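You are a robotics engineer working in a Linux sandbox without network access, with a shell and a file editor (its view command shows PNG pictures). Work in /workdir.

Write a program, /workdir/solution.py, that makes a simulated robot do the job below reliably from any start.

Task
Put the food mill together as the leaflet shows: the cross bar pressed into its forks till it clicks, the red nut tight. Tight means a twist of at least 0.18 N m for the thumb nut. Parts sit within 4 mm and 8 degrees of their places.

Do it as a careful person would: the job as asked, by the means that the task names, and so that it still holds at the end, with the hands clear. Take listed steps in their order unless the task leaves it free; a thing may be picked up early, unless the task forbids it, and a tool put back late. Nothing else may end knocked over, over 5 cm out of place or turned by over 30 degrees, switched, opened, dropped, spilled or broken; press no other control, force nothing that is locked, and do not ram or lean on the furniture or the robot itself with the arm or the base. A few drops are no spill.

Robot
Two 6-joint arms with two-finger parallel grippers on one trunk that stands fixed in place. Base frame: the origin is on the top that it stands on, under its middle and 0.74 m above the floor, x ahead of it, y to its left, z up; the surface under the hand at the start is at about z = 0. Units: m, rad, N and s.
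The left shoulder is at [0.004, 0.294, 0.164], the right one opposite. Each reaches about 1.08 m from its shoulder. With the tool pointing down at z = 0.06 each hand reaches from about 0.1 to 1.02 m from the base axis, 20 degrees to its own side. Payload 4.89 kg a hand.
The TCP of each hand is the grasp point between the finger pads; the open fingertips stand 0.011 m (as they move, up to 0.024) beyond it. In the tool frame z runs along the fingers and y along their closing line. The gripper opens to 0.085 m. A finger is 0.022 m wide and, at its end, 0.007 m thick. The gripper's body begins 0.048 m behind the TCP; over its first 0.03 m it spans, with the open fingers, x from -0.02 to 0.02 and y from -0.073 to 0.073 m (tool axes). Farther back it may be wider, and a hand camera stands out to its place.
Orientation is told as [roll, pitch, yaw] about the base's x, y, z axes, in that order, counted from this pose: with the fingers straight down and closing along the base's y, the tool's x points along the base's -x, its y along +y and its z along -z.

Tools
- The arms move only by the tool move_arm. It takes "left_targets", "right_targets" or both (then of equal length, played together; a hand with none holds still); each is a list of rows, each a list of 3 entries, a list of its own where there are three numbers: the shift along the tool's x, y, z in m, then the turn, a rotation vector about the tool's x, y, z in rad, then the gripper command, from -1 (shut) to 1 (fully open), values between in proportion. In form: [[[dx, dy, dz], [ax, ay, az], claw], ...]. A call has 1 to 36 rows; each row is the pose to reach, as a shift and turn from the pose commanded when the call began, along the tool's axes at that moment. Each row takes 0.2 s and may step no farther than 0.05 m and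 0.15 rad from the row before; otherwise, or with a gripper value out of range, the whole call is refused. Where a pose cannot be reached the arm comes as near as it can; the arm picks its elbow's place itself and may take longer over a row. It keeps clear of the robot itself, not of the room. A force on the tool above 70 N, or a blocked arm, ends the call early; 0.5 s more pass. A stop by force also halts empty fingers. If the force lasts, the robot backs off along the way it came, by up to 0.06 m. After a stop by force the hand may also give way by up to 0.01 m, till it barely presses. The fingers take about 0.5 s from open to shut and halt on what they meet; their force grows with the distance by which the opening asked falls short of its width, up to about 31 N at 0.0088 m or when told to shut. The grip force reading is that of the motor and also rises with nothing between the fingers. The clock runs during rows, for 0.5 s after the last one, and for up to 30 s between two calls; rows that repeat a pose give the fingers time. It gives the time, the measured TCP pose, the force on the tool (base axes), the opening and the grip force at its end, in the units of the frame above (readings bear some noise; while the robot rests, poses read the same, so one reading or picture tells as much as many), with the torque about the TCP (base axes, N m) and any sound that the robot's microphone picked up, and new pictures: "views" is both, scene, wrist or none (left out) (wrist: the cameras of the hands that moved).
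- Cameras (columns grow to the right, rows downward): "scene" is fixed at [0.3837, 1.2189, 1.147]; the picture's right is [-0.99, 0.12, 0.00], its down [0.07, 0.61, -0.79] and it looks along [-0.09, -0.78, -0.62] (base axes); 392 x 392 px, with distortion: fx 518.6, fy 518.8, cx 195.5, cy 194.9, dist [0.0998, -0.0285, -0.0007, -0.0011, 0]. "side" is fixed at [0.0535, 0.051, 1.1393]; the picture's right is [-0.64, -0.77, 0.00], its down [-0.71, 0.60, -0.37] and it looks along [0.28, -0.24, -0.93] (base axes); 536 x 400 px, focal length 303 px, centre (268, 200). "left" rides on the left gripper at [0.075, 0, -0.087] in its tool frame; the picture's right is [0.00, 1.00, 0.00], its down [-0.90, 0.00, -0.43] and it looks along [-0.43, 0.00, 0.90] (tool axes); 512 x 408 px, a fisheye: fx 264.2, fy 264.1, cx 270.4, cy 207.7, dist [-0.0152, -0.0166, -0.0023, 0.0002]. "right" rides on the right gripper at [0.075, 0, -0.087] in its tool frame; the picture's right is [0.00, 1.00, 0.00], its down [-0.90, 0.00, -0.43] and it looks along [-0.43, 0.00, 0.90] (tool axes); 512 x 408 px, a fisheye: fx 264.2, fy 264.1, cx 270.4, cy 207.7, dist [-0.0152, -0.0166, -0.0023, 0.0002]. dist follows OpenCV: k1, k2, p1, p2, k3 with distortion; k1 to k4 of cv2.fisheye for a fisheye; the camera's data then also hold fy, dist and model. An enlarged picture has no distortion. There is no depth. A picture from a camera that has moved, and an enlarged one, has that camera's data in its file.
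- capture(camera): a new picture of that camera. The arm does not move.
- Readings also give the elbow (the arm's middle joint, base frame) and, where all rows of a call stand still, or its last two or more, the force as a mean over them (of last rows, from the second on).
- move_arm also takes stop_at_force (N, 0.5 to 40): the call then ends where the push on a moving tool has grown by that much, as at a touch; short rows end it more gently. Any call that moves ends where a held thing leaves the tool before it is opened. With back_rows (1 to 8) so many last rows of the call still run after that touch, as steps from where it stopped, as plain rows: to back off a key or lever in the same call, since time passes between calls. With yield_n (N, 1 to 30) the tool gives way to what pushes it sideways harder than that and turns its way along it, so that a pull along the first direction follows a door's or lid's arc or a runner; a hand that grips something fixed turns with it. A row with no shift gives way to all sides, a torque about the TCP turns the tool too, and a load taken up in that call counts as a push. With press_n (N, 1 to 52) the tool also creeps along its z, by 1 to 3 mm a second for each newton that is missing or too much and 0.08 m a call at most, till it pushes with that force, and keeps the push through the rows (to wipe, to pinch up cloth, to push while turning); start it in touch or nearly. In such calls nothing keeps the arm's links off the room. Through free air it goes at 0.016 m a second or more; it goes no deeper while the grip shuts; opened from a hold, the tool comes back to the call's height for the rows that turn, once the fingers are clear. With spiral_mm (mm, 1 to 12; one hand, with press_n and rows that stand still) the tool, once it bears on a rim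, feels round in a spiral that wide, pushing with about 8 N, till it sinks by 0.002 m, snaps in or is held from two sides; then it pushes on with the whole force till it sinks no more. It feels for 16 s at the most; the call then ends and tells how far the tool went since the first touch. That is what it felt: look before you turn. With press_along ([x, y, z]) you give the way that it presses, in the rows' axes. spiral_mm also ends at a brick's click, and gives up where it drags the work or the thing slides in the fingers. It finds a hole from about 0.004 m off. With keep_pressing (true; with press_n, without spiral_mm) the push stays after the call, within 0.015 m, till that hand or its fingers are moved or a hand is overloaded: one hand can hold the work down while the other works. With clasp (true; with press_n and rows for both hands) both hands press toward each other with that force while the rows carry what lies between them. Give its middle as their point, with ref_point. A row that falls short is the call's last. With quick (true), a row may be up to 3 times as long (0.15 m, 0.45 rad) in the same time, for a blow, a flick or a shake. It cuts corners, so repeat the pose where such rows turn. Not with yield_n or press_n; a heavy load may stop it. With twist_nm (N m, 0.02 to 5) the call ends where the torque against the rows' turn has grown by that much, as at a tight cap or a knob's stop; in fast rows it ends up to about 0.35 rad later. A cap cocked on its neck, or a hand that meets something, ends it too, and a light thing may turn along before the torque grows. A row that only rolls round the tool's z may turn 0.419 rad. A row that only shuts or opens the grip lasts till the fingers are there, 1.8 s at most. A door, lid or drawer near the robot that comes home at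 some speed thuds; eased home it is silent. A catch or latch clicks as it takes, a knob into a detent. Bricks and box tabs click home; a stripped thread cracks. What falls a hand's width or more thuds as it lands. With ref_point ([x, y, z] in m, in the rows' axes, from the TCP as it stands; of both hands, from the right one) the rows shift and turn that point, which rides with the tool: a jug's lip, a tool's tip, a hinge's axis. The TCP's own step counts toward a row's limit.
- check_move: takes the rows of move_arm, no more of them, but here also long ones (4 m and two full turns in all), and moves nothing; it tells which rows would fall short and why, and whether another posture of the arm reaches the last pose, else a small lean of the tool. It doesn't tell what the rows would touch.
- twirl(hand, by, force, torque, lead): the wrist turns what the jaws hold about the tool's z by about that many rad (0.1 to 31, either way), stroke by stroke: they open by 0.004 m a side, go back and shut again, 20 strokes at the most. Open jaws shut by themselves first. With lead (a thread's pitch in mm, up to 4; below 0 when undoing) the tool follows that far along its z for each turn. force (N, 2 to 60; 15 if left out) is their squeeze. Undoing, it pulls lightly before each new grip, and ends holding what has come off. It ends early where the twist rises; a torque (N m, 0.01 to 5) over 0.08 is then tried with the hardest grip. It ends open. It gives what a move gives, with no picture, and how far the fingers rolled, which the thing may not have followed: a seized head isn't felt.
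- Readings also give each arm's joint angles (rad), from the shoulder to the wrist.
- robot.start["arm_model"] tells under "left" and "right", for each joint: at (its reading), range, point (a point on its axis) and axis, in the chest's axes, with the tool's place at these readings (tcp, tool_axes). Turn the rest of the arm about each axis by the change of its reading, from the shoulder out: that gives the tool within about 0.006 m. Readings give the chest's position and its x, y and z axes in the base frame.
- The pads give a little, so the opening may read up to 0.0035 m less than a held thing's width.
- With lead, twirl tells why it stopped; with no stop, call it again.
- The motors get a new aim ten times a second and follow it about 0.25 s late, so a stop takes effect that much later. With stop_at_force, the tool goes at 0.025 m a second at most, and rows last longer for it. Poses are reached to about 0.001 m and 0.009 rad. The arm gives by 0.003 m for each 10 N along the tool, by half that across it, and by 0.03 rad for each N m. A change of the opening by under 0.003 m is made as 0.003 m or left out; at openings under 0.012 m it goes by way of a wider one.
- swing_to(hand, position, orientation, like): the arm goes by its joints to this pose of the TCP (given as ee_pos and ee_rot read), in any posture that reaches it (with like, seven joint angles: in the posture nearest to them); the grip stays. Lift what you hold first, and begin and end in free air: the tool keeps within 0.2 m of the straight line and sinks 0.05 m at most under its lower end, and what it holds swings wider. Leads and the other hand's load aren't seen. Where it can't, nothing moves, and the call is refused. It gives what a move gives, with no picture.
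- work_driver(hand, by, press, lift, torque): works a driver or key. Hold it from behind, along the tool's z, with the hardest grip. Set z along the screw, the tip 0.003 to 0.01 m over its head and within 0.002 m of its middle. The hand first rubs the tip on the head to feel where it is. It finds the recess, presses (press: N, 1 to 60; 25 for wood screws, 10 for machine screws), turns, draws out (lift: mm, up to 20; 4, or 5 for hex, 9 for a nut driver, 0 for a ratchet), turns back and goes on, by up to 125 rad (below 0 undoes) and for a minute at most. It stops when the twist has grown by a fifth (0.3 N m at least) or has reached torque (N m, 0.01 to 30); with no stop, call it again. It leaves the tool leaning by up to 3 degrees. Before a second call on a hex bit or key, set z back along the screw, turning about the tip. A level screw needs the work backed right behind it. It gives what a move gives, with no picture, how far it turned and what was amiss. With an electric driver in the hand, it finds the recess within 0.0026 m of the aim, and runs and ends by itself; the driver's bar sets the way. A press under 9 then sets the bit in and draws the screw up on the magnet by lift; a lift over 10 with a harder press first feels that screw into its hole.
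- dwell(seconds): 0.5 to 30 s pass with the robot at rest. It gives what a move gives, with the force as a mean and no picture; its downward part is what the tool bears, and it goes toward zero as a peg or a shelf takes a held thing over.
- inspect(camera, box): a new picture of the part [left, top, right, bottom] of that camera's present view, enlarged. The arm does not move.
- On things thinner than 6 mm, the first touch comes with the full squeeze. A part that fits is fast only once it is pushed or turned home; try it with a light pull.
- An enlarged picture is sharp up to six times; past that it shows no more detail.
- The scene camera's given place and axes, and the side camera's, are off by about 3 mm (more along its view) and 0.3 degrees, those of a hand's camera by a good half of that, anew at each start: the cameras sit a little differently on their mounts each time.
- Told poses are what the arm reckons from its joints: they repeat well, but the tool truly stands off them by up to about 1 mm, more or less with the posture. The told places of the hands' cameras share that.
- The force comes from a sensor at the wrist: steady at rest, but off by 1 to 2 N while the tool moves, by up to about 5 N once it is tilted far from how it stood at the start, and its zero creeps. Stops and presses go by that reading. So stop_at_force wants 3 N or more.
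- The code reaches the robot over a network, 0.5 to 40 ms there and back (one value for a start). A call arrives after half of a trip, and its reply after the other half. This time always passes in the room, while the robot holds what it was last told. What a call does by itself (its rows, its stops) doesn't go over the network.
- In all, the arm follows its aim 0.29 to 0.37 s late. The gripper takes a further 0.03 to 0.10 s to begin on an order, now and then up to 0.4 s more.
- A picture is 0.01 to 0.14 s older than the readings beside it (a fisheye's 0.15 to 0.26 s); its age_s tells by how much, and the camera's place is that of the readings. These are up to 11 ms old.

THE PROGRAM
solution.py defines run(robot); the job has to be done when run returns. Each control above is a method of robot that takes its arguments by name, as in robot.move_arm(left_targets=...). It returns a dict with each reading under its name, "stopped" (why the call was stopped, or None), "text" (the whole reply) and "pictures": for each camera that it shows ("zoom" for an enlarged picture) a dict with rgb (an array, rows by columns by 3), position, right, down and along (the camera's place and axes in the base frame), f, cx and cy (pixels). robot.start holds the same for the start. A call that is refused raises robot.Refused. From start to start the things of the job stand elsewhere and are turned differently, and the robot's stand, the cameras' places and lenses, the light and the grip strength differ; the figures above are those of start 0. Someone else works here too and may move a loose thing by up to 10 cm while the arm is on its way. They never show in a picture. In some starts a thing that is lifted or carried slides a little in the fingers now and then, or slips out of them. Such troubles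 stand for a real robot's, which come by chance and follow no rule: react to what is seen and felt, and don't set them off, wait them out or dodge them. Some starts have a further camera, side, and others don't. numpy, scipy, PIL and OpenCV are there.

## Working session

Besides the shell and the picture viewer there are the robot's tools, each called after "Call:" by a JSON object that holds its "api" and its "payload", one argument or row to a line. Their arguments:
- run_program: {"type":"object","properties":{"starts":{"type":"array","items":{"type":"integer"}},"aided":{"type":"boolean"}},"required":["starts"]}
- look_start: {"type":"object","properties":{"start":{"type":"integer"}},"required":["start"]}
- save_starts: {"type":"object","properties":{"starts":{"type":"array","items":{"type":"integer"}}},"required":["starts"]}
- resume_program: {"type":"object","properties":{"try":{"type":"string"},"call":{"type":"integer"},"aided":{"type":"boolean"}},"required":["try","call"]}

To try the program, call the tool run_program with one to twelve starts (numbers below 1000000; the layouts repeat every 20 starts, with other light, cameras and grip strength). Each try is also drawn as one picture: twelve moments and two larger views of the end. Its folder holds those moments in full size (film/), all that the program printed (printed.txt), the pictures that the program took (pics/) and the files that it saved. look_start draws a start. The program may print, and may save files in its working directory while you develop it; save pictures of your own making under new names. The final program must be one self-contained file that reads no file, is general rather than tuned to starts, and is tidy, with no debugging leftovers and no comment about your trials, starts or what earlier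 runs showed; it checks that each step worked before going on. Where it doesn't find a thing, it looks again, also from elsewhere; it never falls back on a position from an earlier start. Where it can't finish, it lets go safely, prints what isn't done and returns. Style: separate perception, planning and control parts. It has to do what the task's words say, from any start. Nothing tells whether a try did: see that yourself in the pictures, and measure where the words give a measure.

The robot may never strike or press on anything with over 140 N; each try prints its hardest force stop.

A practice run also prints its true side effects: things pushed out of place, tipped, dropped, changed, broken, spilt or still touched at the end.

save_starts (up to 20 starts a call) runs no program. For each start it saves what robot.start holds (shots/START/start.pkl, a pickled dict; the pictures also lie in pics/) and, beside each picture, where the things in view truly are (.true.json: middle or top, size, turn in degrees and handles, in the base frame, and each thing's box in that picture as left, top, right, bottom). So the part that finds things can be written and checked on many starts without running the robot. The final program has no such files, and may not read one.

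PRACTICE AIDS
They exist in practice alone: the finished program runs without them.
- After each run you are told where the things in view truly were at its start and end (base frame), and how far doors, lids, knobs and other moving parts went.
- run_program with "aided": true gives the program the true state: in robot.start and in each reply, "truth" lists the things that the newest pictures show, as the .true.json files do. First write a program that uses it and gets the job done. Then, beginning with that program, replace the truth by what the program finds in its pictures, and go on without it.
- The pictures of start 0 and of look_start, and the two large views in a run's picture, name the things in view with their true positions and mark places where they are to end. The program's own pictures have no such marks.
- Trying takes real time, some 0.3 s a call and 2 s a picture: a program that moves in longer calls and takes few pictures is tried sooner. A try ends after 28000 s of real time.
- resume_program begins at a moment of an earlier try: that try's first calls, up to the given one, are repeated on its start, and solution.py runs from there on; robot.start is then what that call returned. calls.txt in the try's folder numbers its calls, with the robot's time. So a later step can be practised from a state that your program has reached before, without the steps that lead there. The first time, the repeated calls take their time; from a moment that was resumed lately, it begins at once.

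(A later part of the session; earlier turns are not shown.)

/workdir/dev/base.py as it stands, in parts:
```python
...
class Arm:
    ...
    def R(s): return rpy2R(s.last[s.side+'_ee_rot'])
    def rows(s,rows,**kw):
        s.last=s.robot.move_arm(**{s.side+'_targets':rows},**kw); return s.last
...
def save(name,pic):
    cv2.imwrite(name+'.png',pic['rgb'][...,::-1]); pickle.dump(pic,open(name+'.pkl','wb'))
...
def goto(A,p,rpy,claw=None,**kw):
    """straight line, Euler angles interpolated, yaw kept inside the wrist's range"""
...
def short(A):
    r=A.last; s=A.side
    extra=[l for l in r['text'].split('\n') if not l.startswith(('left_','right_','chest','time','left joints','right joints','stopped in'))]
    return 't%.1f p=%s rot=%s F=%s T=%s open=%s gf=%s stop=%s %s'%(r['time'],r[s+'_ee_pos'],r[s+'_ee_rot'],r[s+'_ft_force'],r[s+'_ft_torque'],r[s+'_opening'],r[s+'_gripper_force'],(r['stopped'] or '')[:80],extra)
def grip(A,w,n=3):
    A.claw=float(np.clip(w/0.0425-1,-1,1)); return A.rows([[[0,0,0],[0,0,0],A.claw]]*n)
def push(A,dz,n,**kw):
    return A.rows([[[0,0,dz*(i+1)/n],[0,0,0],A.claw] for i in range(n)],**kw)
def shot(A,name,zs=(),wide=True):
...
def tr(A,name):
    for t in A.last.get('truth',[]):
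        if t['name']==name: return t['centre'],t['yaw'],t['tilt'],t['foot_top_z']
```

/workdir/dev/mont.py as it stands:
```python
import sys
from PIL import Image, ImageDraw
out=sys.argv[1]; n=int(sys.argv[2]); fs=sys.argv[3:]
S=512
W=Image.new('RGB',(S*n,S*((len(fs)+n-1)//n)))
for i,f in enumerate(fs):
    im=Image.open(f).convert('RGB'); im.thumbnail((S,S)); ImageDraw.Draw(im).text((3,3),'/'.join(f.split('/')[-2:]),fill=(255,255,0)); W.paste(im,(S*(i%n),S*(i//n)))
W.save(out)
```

View /workdir/pics/m.png

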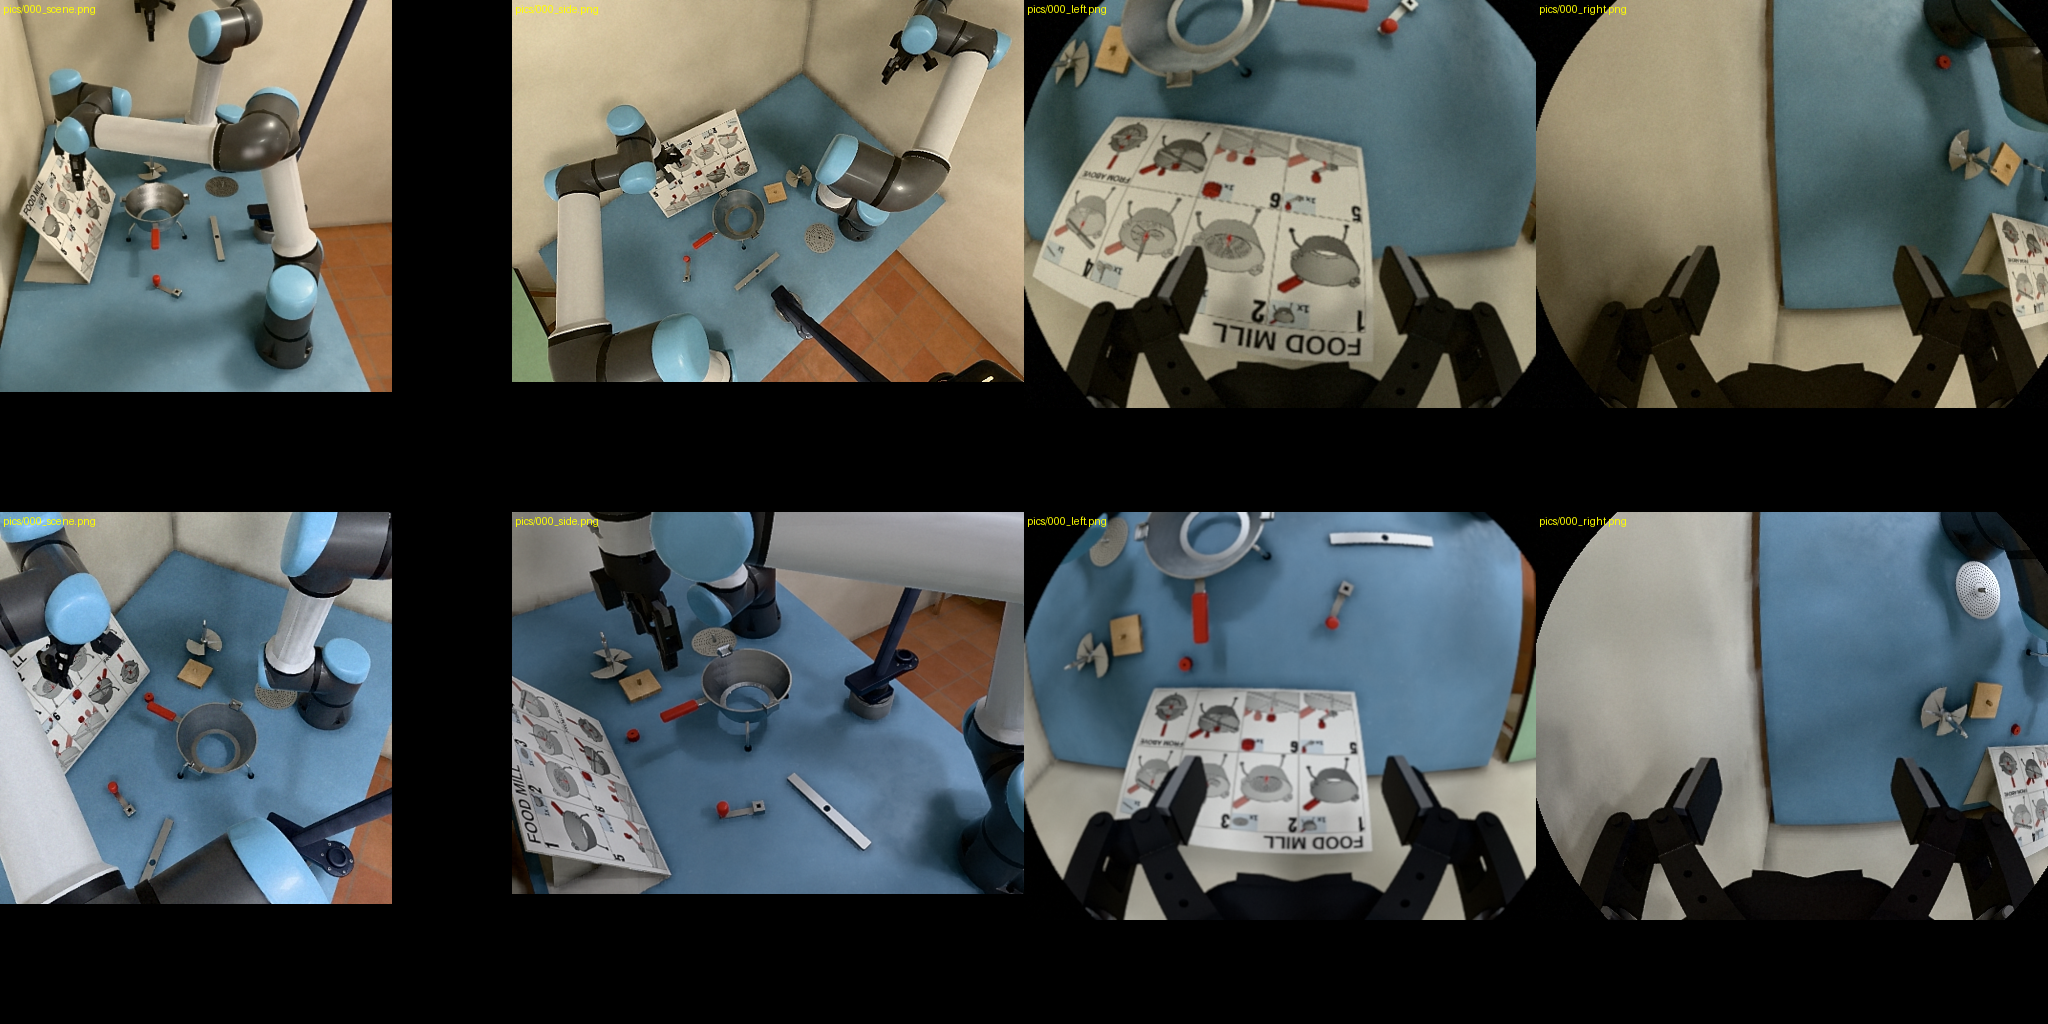

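```bash
cd /workdir; cat dev/base.py > solution.py; cat >> solution.py <<'E'
def run(robot):
    np.set_printoptions(precision=4,suppress=True,linewidth=200)
    L=Arm(robot,'left'); R=Arm(robot,'right'); rad=np.radians
    c=np.array([0.3995,0.1157])
    goto(L,[0.3,0.7,0.36],[0,0,0]); goto(L,[0.0,0.8,0.36],[0,0,rad(90)]);  print(short(L))
    goto(R,[*c,0.3],[0,0,0])
    d=[0.202,0.234]; y=rad(107)
    goto(R,[*d,0.3],[0,0,y]); goto(R,[*d,0.12],[0,0,y],claw=0); print(short(R)); d=tr(R,'cross bar')[0][:2]; shot(R,'bar_pre',[([*d,0.01],0.11),([*d,0.01],0.02)])
    goto(R,[*d,0.026],[0,0,y]); grip(R,0); print('bar',short(R))
    if R.last['right_opening']<0.01: return
    goto(R,[*d,0.22],[0,0,y]); shot(R,'bar_held',[([*d,0.2],0.02)]); print(short(R),tr(R,'cross bar'))
    goto(R,[*c,0.22],[0,0,rad(3)]); goto(R,[*c,0.195],[0,0,rad(3)]); shot(R,'bar_over')
    push(R,0.06,30,stop_at_force=5); print(short(R),tr(R,'cross bar')); shot(R,'bar_on')
    for f in (10,20,30,40,50):
        push(R,0,8,press_n=f); print(f,short(R),tr(R,'cross bar'))
        if 'click' in R.last['text']: break
    grip(R,0.04); goto(R,[*c,0.22],[0,0,rad(3)]); shot(R,'bar_in',[([*c,0.12],0.11),([*c,0.14],0.025)]); print(tr(R,'cross bar'),tr(R,'paddle'),tr(R,'food mill bowl'))
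    goto(R,[*c,0.3],[0,0,0]); goto(R,[0.38,-0.3,0.36],[0,0,0])
    # crank
    goto(L,[0.3,0.7,0.36],[0,0,rad(90)])
    cr,yaw,_,_=tr(R,'mill crank') or ([0.406,0.417],-3,0,0); a=rad(yaw); d=np.array(cr[:2])-0.036*np.array([-np.sin(a),np.cos(a)]); y=a+np.pi/2
    goto(L,[*d,0.25],[0,0,y]); goto(L,[*d,0.11],[0,0,y],claw=0); shot(L,'crank_pre',[([*cr[:2],0.01],0.06),([*d,0.014],0.02)]); print(tr(L,'mill crank'))
    goto(L,[*d,0.027],[0,0,y]); grip(L,0); print('crank',short(L))
    goto(L,[*d,0.23],[0,0,y]); shot(L,'crank_held',[([*d,0.215],0.02)]); print(short(L),tr(L,'mill crank'))
    y=rad(3+90); goto(L,[*c,0.23],[0,0,y]); goto(L,[*c,0.195],[0,0,y]); shot(L,'crank_over',[([*c,0.17],0.025)])
    push(L,0.05,25,stop_at_force=5); print(short(L),tr(L,'mill crank')); shot(L,'crank_on',[([*c,0.15],0.025)])
    grip(L,0.04); goto(L,[*c,0.22],[0,0,y]); shot(L,'crank_in',[([*c,0.12],0.11),([*c,0.14],0.025)]); print(tr(L,'cross bar'),tr(L,'paddle'),tr(L,'mill crank'))
    goto(L,[*c,0.3],[0,0,y]); goto(L,[0.3,0.7,0.36],[0,0,y]); goto(L,[0.0,0.8,0.36],[0,0,rad(90)])
    d=[0.203,0.087]
    goto(R,[*d,0.3],[0,0,rad(90)]); goto(R,[*d,0.11],[0,0,rad(90)],claw=0.1); d=tr(R,'thumb nut')[0][:2]; shot(R,'nut_pre',[([*d,0.01],0.025)])
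    goto(R,[*d,0.027],[0,0,rad(90)]); grip(R,0); print('nut',short(R))
    goto(R,[*d,0.23],[0,0,rad(90)]); shot(R,'nut_held',[([*d,0.215],0.025)]); print(short(R),tr(R,'thumb nut'))
    goto(R,[*c,0.23],[0,0,0]); goto(R,[*c,0.2],[0,0,0]); shot(R,'nut_over',[([*c,0.17],0.03)])
    push(R,0.03,15,stop_at_force=4); print(short(R),tr(R,'thumb nut')); shot(R,'nut_on',[([*c,0.16],0.03)])
E
```

```text
(no output)
```

Call:
{"api": "resume_program", "payload": {
  "try": "runs/008_start1",
  "call": 42,
  "aided": true
}}

```text
start 1: the program ran to its end; ended at 146 s after 72 calls; force stops 0; side effects: fm nut is still touched; picture: runs/011_start1/film.png
truly, at the start (base frame, m): food mill bowl middle [0.397, 0.16, 0.064], turned 3.0 degrees; sieve disc middle [0.258, -0.101, 0.014], turned -100.0 degrees; paddle middle [0.331, -0.266, 0.056], turned 23.0 degrees; mill crank middle [0.406, 0.417, 0.02], turned -3.0 degrees; cross bar middle [0.202, 0.234, 0.005], turned -73.0 degrees; thumb nut middle [0.203, 0.087, 0.008], turned 47.0 degrees; leaflet middle [0.656, 0.236, 0.133], turned -98.0 degrees; paddle stand middle [0.485, -0.1, 0.016], turned -90.0 degrees
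truly, at the end (base frame, m): food mill bowl middle [0.397, 0.16, 0.064], turned 3.0 degrees; sieve disc middle [0.4, 0.116, 0.058], turned -101.0 degrees; paddle middle [0.399, 0.116, 0.103], turned 2.0 degrees; mill crank middle [0.398, 0.151, 0.148], turned 2.0 degrees; cross bar middle [0.4, 0.116, 0.121], turned -177.0 degrees; thumb nut middle [0.399, 0.116, 0.16], turned -44.0 degrees; paddle stand middle [0.485, -0.1, 0.016], turned -90.0 degrees; leaflet middle [0.656, 0.236, 0.133], turned -98.0 degrees
28 (right hand): the force on the tool changed by as much as was  [] ([0.4, 0.116, 0.122], -177.0, 0, [0.117, 0.127])
10 t77.6 p=[0.3997, 0.1159, 0.1436] rot=[0.002, -0.004, 0.047] F=[-1.5, -2.3, 9.7] T=[-0.14, 0.0, 0.0] open=0.02 gf=40.4 stop= [] ([0.4, 0.116, 0.122], -177.0, 0, [0.117, 0.127])
20 t79.9 p=[0.3999, 0.116, 0.1435] rot=[0.003, -0.004, 0.047] F=[-3.6, -4.3, 20.8] T=[-0.19, 0.06, 0.0] open=0.02 gf=41.2 stop= [] ([0.4, 0.116, 0.122], -177.0, 0, [0.117, 0.127])
30 t82.1 p=[0.3997, 0.1158, 0.1414] rot=[0.002, -0.004, 0.047] F=[-5.8, -9.9, 28.3] T=[-0.24, 0.18, 0.01] open=0.02 gf=40.7 stop= ['heard: snap'] ([0.399, 0.116, 0.121], -177.0, 0, [0.116, 0.126])
40 t84.4 p=[0.4012, 0.1157, 0.1303] rot=[0.005, -0.009, 0.047] F=[-3.0, -9.8, 34.4] T=[-0.13, 0.08, 0.03] open=0.0196 gf=40.6 stop= [] ([0.399, 0.116, 0.121], -177.0, 0, [0.116, 0.126])
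50 t86.6 p=[0.402, 0.1158, 0.1095] rot=[0.012, -0.012, 0.047] F=[-2.7, -15.7, 47.1] T=[-0.01, 0.12, 0.03] open=0.02 gf=40.1 stop= [] ([0.4, 0.116, 0.121], -177.0, 0, [0.116, 0.126])
([0.4, 0.116, 0.121], -177.0, 0, [0.116, 0.126]) ([0.4, 0.116, 0.103], 3.0, 0, [0.047, 0.159]) ([0.397, 0.16, 0.064], 3.0, 0, [0.0, 0.128])
([0.406, 0.417, 0.02], -3.0, 0, [0.0, 0.04])
crank t105.5 p=[0.4041, 0.3811, 0.0268] rot=[0.0, 0.009, 1.519] F=[0.2, -0.3, 0.4] T=[0.02, 0.03, 0.02] open=0.0221 gf=40.5 stop= []
t107.5 p=[0.4036, 0.3802, 0.231] rot=[0.002, 0.0, 1.518] F=[-0.1, -0.2, -1.1] T=[0.01, -0.01, 0.0] open=0.0221 gf=40.8 stop= [] ([0.405, 0.416, 0.224], -3.0, 1, [0.204, 0.245])
t116.0 p=[0.4003, 0.115, 0.1569] rot=[0.004, -0.002, 1.625] F=[-0.1, -0.4, 1.6] T=[0.05, 0.01, 0.02] open=0.0221 gf=40.3 stop=stopped in row 22 (left hand): the force on the tool changed by as much as was a [] ([0.398, 0.151, 0.15], 3.0, 1, [0.13, 0.171])
([0.4, 0.116, 0.121], -177.0, 0, [0.116, 0.126]) ([0.4, 0.117, 0.103], 3.0, 0, [0.047, 0.159]) ([0.399, 0.152, 0.148], 3.0, 4, [0.125, 0.171])
nut t135.5 p=[0.2027, 0.0872, 0.0271] rot=[0.005, 0.0, 1.576] F=[0.1, -0.3, 0.4] T=[0.01, 0.0, 0.01] open=0.0265 gf=40.9 stop= []
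t137.6 p=[0.2027, 0.087, 0.2301] rot=[-0.002, 0.002, 1.568] F=[-0.2, -0.4, -0.6] T=[0.05, -0.03, -0.02] open=0.0265 gf=40.8 stop= [] ([0.203, 0.087, 0.211], 47.0, 0, [0.203, 0.219])
t145.7 p=[0.399, 0.1156, 0.1772] rot=[0.0, -0.002, 0.0] F=[0.2, 0.1, 1.3] T=[-0.07, 0.02, 0.0] open=0.026 gf=40.5 stop=stopped in row 14 (right hand): the force on the tool changed by as much as was  [] ([0.399, 0.116, 0.16], -44.0, 0, [0.152, 0.168])
```

```bash
cd /workdir; tail -5 runs/011_start1/calls.txt | cut -c1-200; cat runs/011_start1/printed.txt | head -8 | cut -c1-300; python dev/mont.py pics/m.png 4 runs/011_start1/{bar_pre,bar_pre_z0,bar_held_z0,bar_over,bar_on,bar_in_z0,bar_in_z1,crank_in_z0,crank_in_z1,nut_over_z0,nut_on,nut_on_z0}.png; cat dev/base.py > solution.py; cat >> solution.py <<'E'
def run(robot):
    np.set_printoptions(precision=4,suppress=True,linewidth=200)
    L=Arm(robot,'left'); R=Arm(robot,'right'); rad=np.radians
    c=np.array([0.3995,0.1157])
    for k in range(4):
        R.last=robot.twirl(hand='right',by=20,lead=1.0,torque=0.25); print(short(R)); shot(R,'tw%d'%k); R.last=robot.capture(camera='scene'); print(tr(R,'thumb nut'),tr(R,'mill crank'),tr(R,'paddle'))
E
```

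```text
110 142.3 s capture
111 142.3 s inspect
112 145.7 s move_arm
113 145.7 s capture
114 145.7 s inspect
t51.9 p=[0.0001, 0.7996, 0.3595] rot=[0.002, 0.0, 1.572] F=[0.4, -0.4, 0.5] T=[0.06, 0.07, 0.01] open=0.0851 gf=0.1 stop= []
t58.7 p=[0.2019, 0.2345, 0.12] rot=[-0.004, -0.003, 1.864] F=[-0.2, -0.1, 0.5] T=[0.0, -0.04, 0.01] open=0.0432 gf=0.1 stop= []
bar t62.1 p=[0.2017, 0.2337, 0.0264] rot=[0.005, -0.003, 1.873] F=[-0.2, -0.8, 0.9] T=[0.13, -0.02, 0.0] open=0.02 gf=40.6 stop= []
t64.1 p=[0.202, 0.2344, 0.22] rot=[-0.002, 0.0, 1.864] F=[0.0, -0.2, -0.8] T=[0.02, 0.0, -0.01] open=0.02 gf=41.1 stop= [] ([0.202, 0.234, 0.199], -73.0, 0, [0.193, 0.204])
t75.3 p=[0.3996, 0.1159, 0.1437] rot=[0.002, -0.004, 0.047] F=[-0.1, -0.9, 1.2] T=[-0.04, -0.05, 0.0] open=0.02 gf=41.0 stop=stopped in row 28 (right hand): the force on the tool changed by as much as was  [] ([0.4, 0.116, 0.122], -177.0, 0, [0.117, 0.127])
10 t77.6 p=[0.3997, 0.1159, 0.1436] rot=[0.002, -0.004, 0.047] F=[-1.5, -2.3, 9.7] T=[-0.14, 0.0, 0.0] open=0.02 gf=40.4 stop= [] ([0.4, 0.116, 0.122], -177.0, 0, [0.117, 0.127])
20 t79.9 p=[0.3999, 0.116, 0.1435] rot=[0.003, -0.004, 0.047] F=[-3.6, -4.3, 20.8] T=[-0.19, 0.06, 0.0] open=0.02 gf=41.2 stop= [] ([0.4, 0.116, 0.122], -177.0, 0, [0.117, 0.127])
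30 t82.1 p=[0.3997, 0.1158, 0.1414] rot=[0.002, -0.004, 0.047] F=[-5.8, -9.9, 28.3] T=[-0.24, 0.18, 0.01] open=0.02 gf=40.7 stop= ['heard: snap'] ([0.399, 0.116, 0.121], -177.0, 0, [0.116, 0.126])
```

Call:
{"api": "resume_program", "payload": {
  "try": "runs/011_start1",
  "call": 114,
  "aided": true
}}

```text
start 1: the program ran to its end; ended at 394 s after 12 calls; force stops 0; side effects: none; picture: runs/012_start1/film.png
truly, at the start (base frame, m): food mill bowl middle [0.397, 0.16, 0.064], turned 3.0 degrees; sieve disc middle [0.258, -0.101, 0.014], turned -100.0 degrees; paddle middle [0.331, -0.266, 0.056], turned 23.0 degrees; mill crank middle [0.406, 0.417, 0.02], turned -3.0 degrees; cross bar middle [0.202, 0.234, 0.005], turned -73.0 degrees; thumb nut middle [0.203, 0.087, 0.008], turned 47.0 degrees; leaflet middle [0.656, 0.236, 0.133], turned -98.0 degrees; paddle stand middle [0.485, -0.1, 0.016], turned -90.0 degrees
truly, at the end (base frame, m): food mill bowl middle [0.397, 0.16, 0.064], turned 3.0 degrees; sieve disc middle [0.399, 0.115, 0.058], turned -103.0 degrees; paddle middle [0.399, 0.115, 0.103], turned 108.0 degrees; mill crank middle [0.365, 0.104, 0.148], turned 108.0 degrees; cross bar middle [0.4, 0.116, 0.121], turned -177.0 degrees; thumb nut middle [0.398, 0.115, 0.159], turned -144.0 degrees; paddle stand middle [0.485, -0.1, 0.016], turned -90.0 degrees; leaflet middle [0.656, 0.236, 0.133], turned -98.0 degrees
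t208.5 p=[0.3995, 0.1165, 0.1785] rot=[0.006, 0.007, -1.918] F=[0.0, -0.1, 0.2] T=[-0.01, -0.02, -0.01] open=0.0391 gf=0.0 stop= ['fingers rolled: 17.628', 'strokes: 7']
([0.398, 0.116, 0.16], 26.0, 1, [0.152, 0.168]) ([0.368, 0.097, 0.148], 121.0, 4, [0.125, 0.171]) ([0.399, 0.116, 0.103], 121.0, 1, [0.047, 0.159])
t270.7 p=[0.3987, 0.1153, 0.1786] rot=[0.004, 0.0, -1.925] F=[0.2, -0.1, 0.0] T=[0.0, 0.0, -0.01] open=0.0391 gf=0.1 stop= ['fingers rolled: 15.708', 'strokes: 6']
([0.4, 0.117, 0.16], -155.0, 1, [0.151, 0.168]) ([0.405, 0.153, 0.148], -8.0, 5, [0.124, 0.171]) ([0.4, 0.116, 0.103], -8.0, 1, [0.046, 0.16])
t332.6 p=[0.3991, 0.1159, 0.1797] rot=[0.002, -0.009, -1.932] F=[0.1, -0.2, 0.1] T=[0.01, 0.0, 0.0] open=0.0391 gf=0.0 stop= ['fingers rolled: 15.708', 'strokes: 6']
([0.401, 0.116, 0.16], 26.0, 0, [0.151, 0.168]) ([0.431, 0.097, 0.148], -122.0, 4, [0.125, 0.171]) ([0.4, 0.116, 0.103], -122.0, 0, [0.047, 0.159])
t393.9 p=[0.3995, 0.1152, 0.1787] rot=[-0.012, 0.002, -1.764] F=[0.2, -0.2, 0.0] T=[-0.01, 0.05, -0.02] open=0.0391 gf=0.1 stop= ['fingers rolled: 15.533', 'strokes: 6']
([0.398, 0.115, 0.159], -144.0, 0, [0.151, 0.168]) ([0.365, 0.104, 0.148], 108.0, 4, [0.125, 0.171]) ([0.399, 0.115, 0.103], 108.0, 0, [0.047, 0.159])
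```

View /workdir/pics/m.png

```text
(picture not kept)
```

```bash
cd /workdir; cat dev/base.py > solution.py; cat >> solution.py <<'E'
def run(robot):
    np.set_printoptions(precision=4,suppress=True,linewidth=200)
    L=Arm(robot,'left'); R=Arm(robot,'right'); rad=np.radians
    c=np.array([0.3995,0.1157])
    a=rad(65); t=rad(72); e=np.array([np.cos(a),np.sin(a)])
    goto(L,[0.3,0.7,0.36],[0,0,rad(65)],claw=-1); goto(L,[*(c+0.2*e),0.25],[0,t,a]); print(short(L))
    goto(L,[*(c+0.15*e),0.158],[0,t,a]); shot(L,'blk0',[([*c,0.15],0.04)]); print(short(L))
    goto(L,[*(c+0.075*e),0.158],[0,t,a]); shot(L,'blk1',[([*c,0.15],0.04)]); print(short(L),L.last['left_joint angles'])
    for k in range(4):
        R.last=robot.twirl(hand='right',by=20,lead=1.0,torque=0.25); print(R.last['text']); shot(L,'tw%d'%k,[([*c,0.15],0.04)]); R.last=robot.capture(camera='scene'); print(tr(R,'thumb nut'),tr(R,'mill crank'),tr(R,'paddle'))
        save('scene%d'%k,R.last['pictures']['scene'])
E
```

```text
(no output)
```

Call:
{"api": "resume_program", "payload": {
  "try": "runs/011_start1",
  "call": 114,
  "aided": true
}}

```text
start 1: the program ran to its end; ended at 328 s after 24 calls; force stops 0; side effects: none; picture: runs/013_start1/film.png
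truly, at the start (base frame, m): food mill bowl middle [0.397, 0.16, 0.064], turned 3.0 degrees; sieve disc middle [0.258, -0.101, 0.014], turned -100.0 degrees; paddle middle [0.331, -0.266, 0.056], turned 23.0 degrees; mill crank middle [0.406, 0.417, 0.02], turned -3.0 degrees; cross bar middle [0.202, 0.234, 0.005], turned -73.0 degrees; thumb nut middle [0.203, 0.087, 0.008], turned 47.0 degrees; leaflet middle [0.656, 0.236, 0.133], turned -98.0 degrees; paddle stand middle [0.485, -0.1, 0.016], turned -90.0 degrees
truly, at the end (base frame, m): food mill bowl middle [0.397, 0.16, 0.064], turned 3.0 degrees; sieve disc middle [0.399, 0.115, 0.058], turned -101.0 degrees; paddle middle [0.399, 0.116, 0.103], turned -9.0 degrees; mill crank middle [0.401, 0.152, 0.15], turned -4.0 degrees; cross bar middle [0.399, 0.116, 0.121], turned -177.0 degrees; thumb nut middle [0.399, 0.117, 0.154], turned -135.0 degrees; leaflet middle [0.656, 0.236, 0.133], turned -98.0 degrees; paddle stand middle [0.485, -0.1, 0.016], turned -90.0 degrees
05]
right_ft_torque: [0.02, 0.02, -0.01]
right_opening: 0.0396
right_gripper_force: 0.0
right_joint angles: [0.803, 0.38, 0.0, 1.562, 1.936, 1.588, 2.712]
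right_elbow: [0.164, -0.3019, 0.559]
chest position: [-0.0, 0.0001, 0.164]
chest axes: [[1.0, 0.0, 0.0], [0.0, 1.0, 0.0], [0.0, 0.0, 1.0]]
fingers rolled: 15.708
strokes: 6
([0.399, 0.117, 0.155], -137.0, 1, [0.147, 0.163]) ([0.402, 0.152, 0.149], -6.0, 3, [0.127, 0.171]) ([0.399, 0.117, 0.103], -8.0, 1, [0.046, 0.16])
time: 316.2
left_ee_pos: [0.4313, 0.1838, 0.1582]
left_ee_rot: [0.005, 1.255, 1.138]
left_ft_force: [3.7, 4.2, -0.1]
left_mean force: [3.75, 4.29, -0.19]
left_ft_torque: [-0.2, 0.15, -0.16]
left_opening: 0.0
left_gripper_force: 32.9
left_joint angles: [-0.23, 0.25, 0.0, 2.025, 1.19, 0.73, 0.377]
left_elbow: [0.1639, 0.4368, 0.576]
right_ee_pos: [0.3978, 0.1174, 0.1725]
right_ee_rot: [-0.003, -0.017, -0.813]
right_ft_force: [0.1, -0.1, 0.3]
right_mean force: [0.29, 0.02, 0.33]
right_ft_torque: [-0.03, 0.03, 0.0]
right_opening: 0.04
right_gripper_force: 0.0
right_joint angles: [0.803, 0.38, 0.0, 1.566, 1.941, 1.588, 1.616]
right_elbow: [0.164, -0.3019, 0.559]
chest position: [-0.0, 0.0001, 0.164]
chest axes: [[1.0, 0.0, 0.0], [0.0, 1.0, 0.0], [0.0, 0.0, 1.0]]
fingers rolled: 5.76
strokes: 4
stopped: the twist at the wrist rose to the torque asked for
([0.399, 0.117, 0.154], -123.0, 1, [0.146, 0.163]) ([0.401, 0.152, 0.149], -2.0, 1, [0.128, 0.17]) ([0.399, 0.116, 0.103], -8.0, 1, [0.046, 0.16])
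time: 328.3
left_ee_pos: [0.4313, 0.1838, 0.1582]
left_ee_rot: [0.005, 1.255, 1.138]
left_ft_force: [3.9, 4.2, 0.2]
left_mean force: [3.79, 4.32, 0.13]
left_ft_torque: [-0.18, 0.14, -0.18]
left_opening: 0.0
left_gripper_force: 32.6
left_joint angles: [-0.23, 0.25, 0.0, 2.025, 1.19, 0.73, 0.377]
left_elbow: [0.1639, 0.4368, 0.576]
right_ee_pos: [0.3975, 0.1176, 0.1727]
right_ee_rot: [-0.002, -0.017, -1.047]
right_ft_force: [-0.2, -0.2, 0.2]
right_mean force: [-0.09, -0.19, 0.29]
right_ft_torque: [-0.01, -0.04, -0.01]
right_opening: 0.0391
right_gripper_force: 0.1
right_joint angles: [0.803, 0.38, 0.0, 1.564, 1.937, 1.587, 1.85]
right_elbow: [0.1649, -0.3011, 0.5588]
chest position: [-0.0, 0.0001, 0.164]
chest axes: [[1.0, 0.0, 0.0], [0.0, 1.0, 0.0], [0.0, 0.0, 1.0]]
fingers rolled: 0.105
strokes: 2
stopped: the twist at the wrist rose to the torque asked for
([0.399, 0.117, 0.154], -135.0, 1, [0.146, 0.162]) ([0.401, 0.152, 0.15], -4.0, 1, [0.129, 0.17]) ([0.399, 0.116, 0.103], -9.0, 1, [0.046, 0.16])
```

```bash
cd /workdir; grep -v '^left_\|^right_\|^chest' runs/013_start1/printed.txt | cut -c1-250;  python dev/mont.py pics/m.png 4 runs/013_start1/{blk0,blk0_z0,blk1,blk1_z0,tw0_z0,tw2_z0,tw3,tw3_z0,scene0,scene3}.png
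```

```text
t151.4 p=[0.4844, 0.2976, 0.249] rot=[0.012, 1.252, 1.143] F=[3.6, 4.5, 0.0] T=[-0.22, 0.15, -0.13] open=0.0 gf=33.2 stop= []
t153.1 p=[0.463, 0.2519, 0.1577] rot=[-0.011, 1.258, 1.129] F=[3.6, 4.4, 1.0] T=[-0.09, 0.1, -0.14] open=0.0 gf=32.6 stop= []
t154.6 p=[0.4312, 0.1836, 0.1582] rot=[0.005, 1.255, 1.138] F=[3.8, 4.6, -0.2] T=[-0.23, 0.17, -0.16] open=0.0 gf=33.7 stop= [] [-0.229, 0.25, 0.0, 2.026, 1.19, 0.73, 0.377]
time: 216.8
fingers rolled: 17.628
strokes: 7
([0.398, 0.117, 0.157], 34.0, 0, [0.149, 0.165]) ([0.402, 0.152, 0.148], -6.0, 4, [0.125, 0.172]) ([0.399, 0.117, 0.103], -6.0, 0, [0.047, 0.159])
time: 279.3
fingers rolled: 15.708
strokes: 6
([0.399, 0.117, 0.155], -137.0, 1, [0.147, 0.163]) ([0.402, 0.152, 0.149], -6.0, 3, [0.127, 0.171]) ([0.399, 0.117, 0.103], -8.0, 1, [0.046, 0.16])
time: 316.2
fingers rolled: 5.76
strokes: 4
stopped: the twist at the wrist rose to the torque asked for
([0.399, 0.117, 0.154], -123.0, 1, [0.146, 0.163]) ([0.401, 0.152, 0.149], -2.0, 1, [0.128, 0.17]) ([0.399, 0.116, 0.103], -8.0, 1, [0.046, 0.16])
time: 328.3
fingers rolled: 0.105
strokes: 2
stopped: the twist at the wrist rose to the torque asked for
([0.399, 0.117, 0.154], -135.0, 1, [0.146, 0.162]) ([0.401, 0.152, 0.15], -4.0, 1, [0.129, 0.17]) ([0.399, 0.116, 0.103], -9.0, 1, [0.046, 0.16])
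```

View /workdir/pics/m.png

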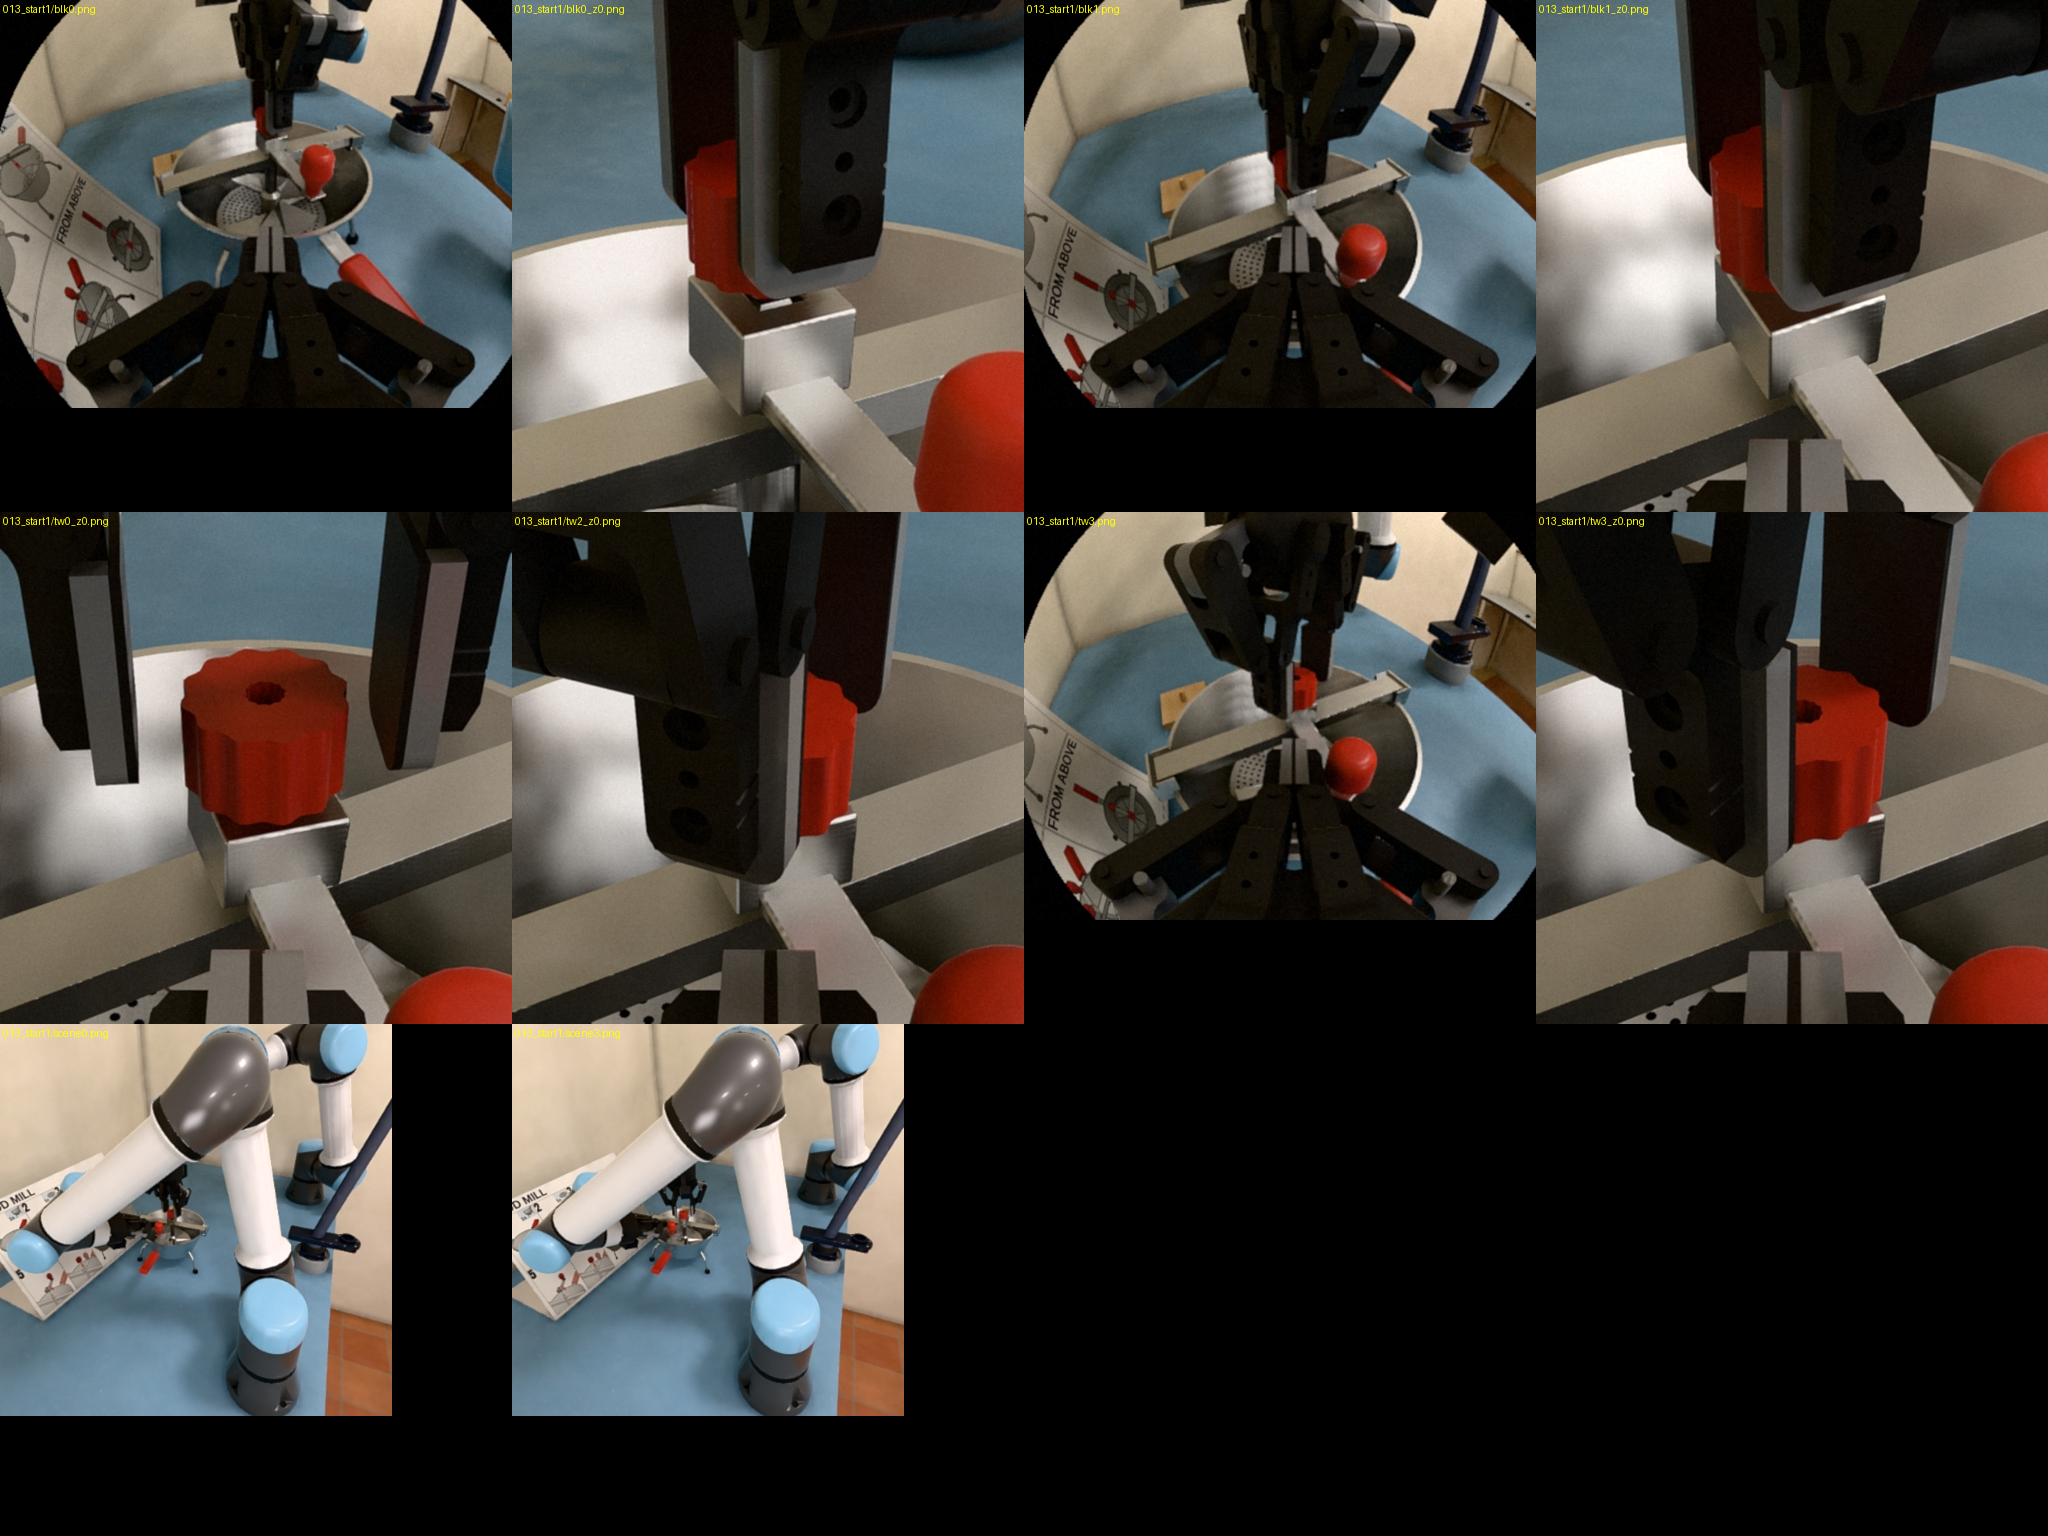

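```bash
cd /workdir; tail -26 runs/013_start1/calls.txt | cut -c1-100 | tr '\n' ';'; cat dev/base.py > solution.py; cat >> solution.py <<'E'
def run(robot):
    np.set_printoptions(precision=4,suppress=True,linewidth=200)
    L=Arm(robot,'left'); R=Arm(robot,'right'); rad=np.radians
    print(short(R))
    grip(R,0); print(short(R))
    for k in range(30):
        r=R.rows([[[0,0,0],[0,0,0.05],-1]]*4); 
        t=R.last['right_ft_torque']; f=R.last['left_ft_force']; y=R.last['right_ee_rot'][2]; h=[l for l in r['text'].split('\n') if 'heard' in l or 'stop' in l]
        if k%3==0: R.last=robot.capture(camera='left'); print([tr(R,n)[1] for n in ('thumb nut','mill crank','paddle','food mill bowl')])
        print(k,y,t,r['right_ft_force'],f,r['right_opening'],h)
        if h: break
E
```

```text
113 145.7 s capture;114 145.5 s inspect;115 148.2 s move_arm;116 151.4 s move_arm;117 153.1 s move_arm;118 153.1 s capture;119 153.1 s inspect;120 154.6 s move_arm;121 154.6 s capture;122 154.6 s inspect;123 216.8 s twirl;124 216.9 s capture;125 216.9 s inspect;126 216.9 s capture;127 279.3 s twirl;128 279.3 s capture;129 279.3 s inspect;130 279.3 s capture;131 316.2 s twirl;132 316.2 s capture;133 316.2 s inspect;134 316.2 s capture;135 328.3 s twirl;136 328.3 s capture;137 328.4 s inspect;138 328.4 s capture;
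```

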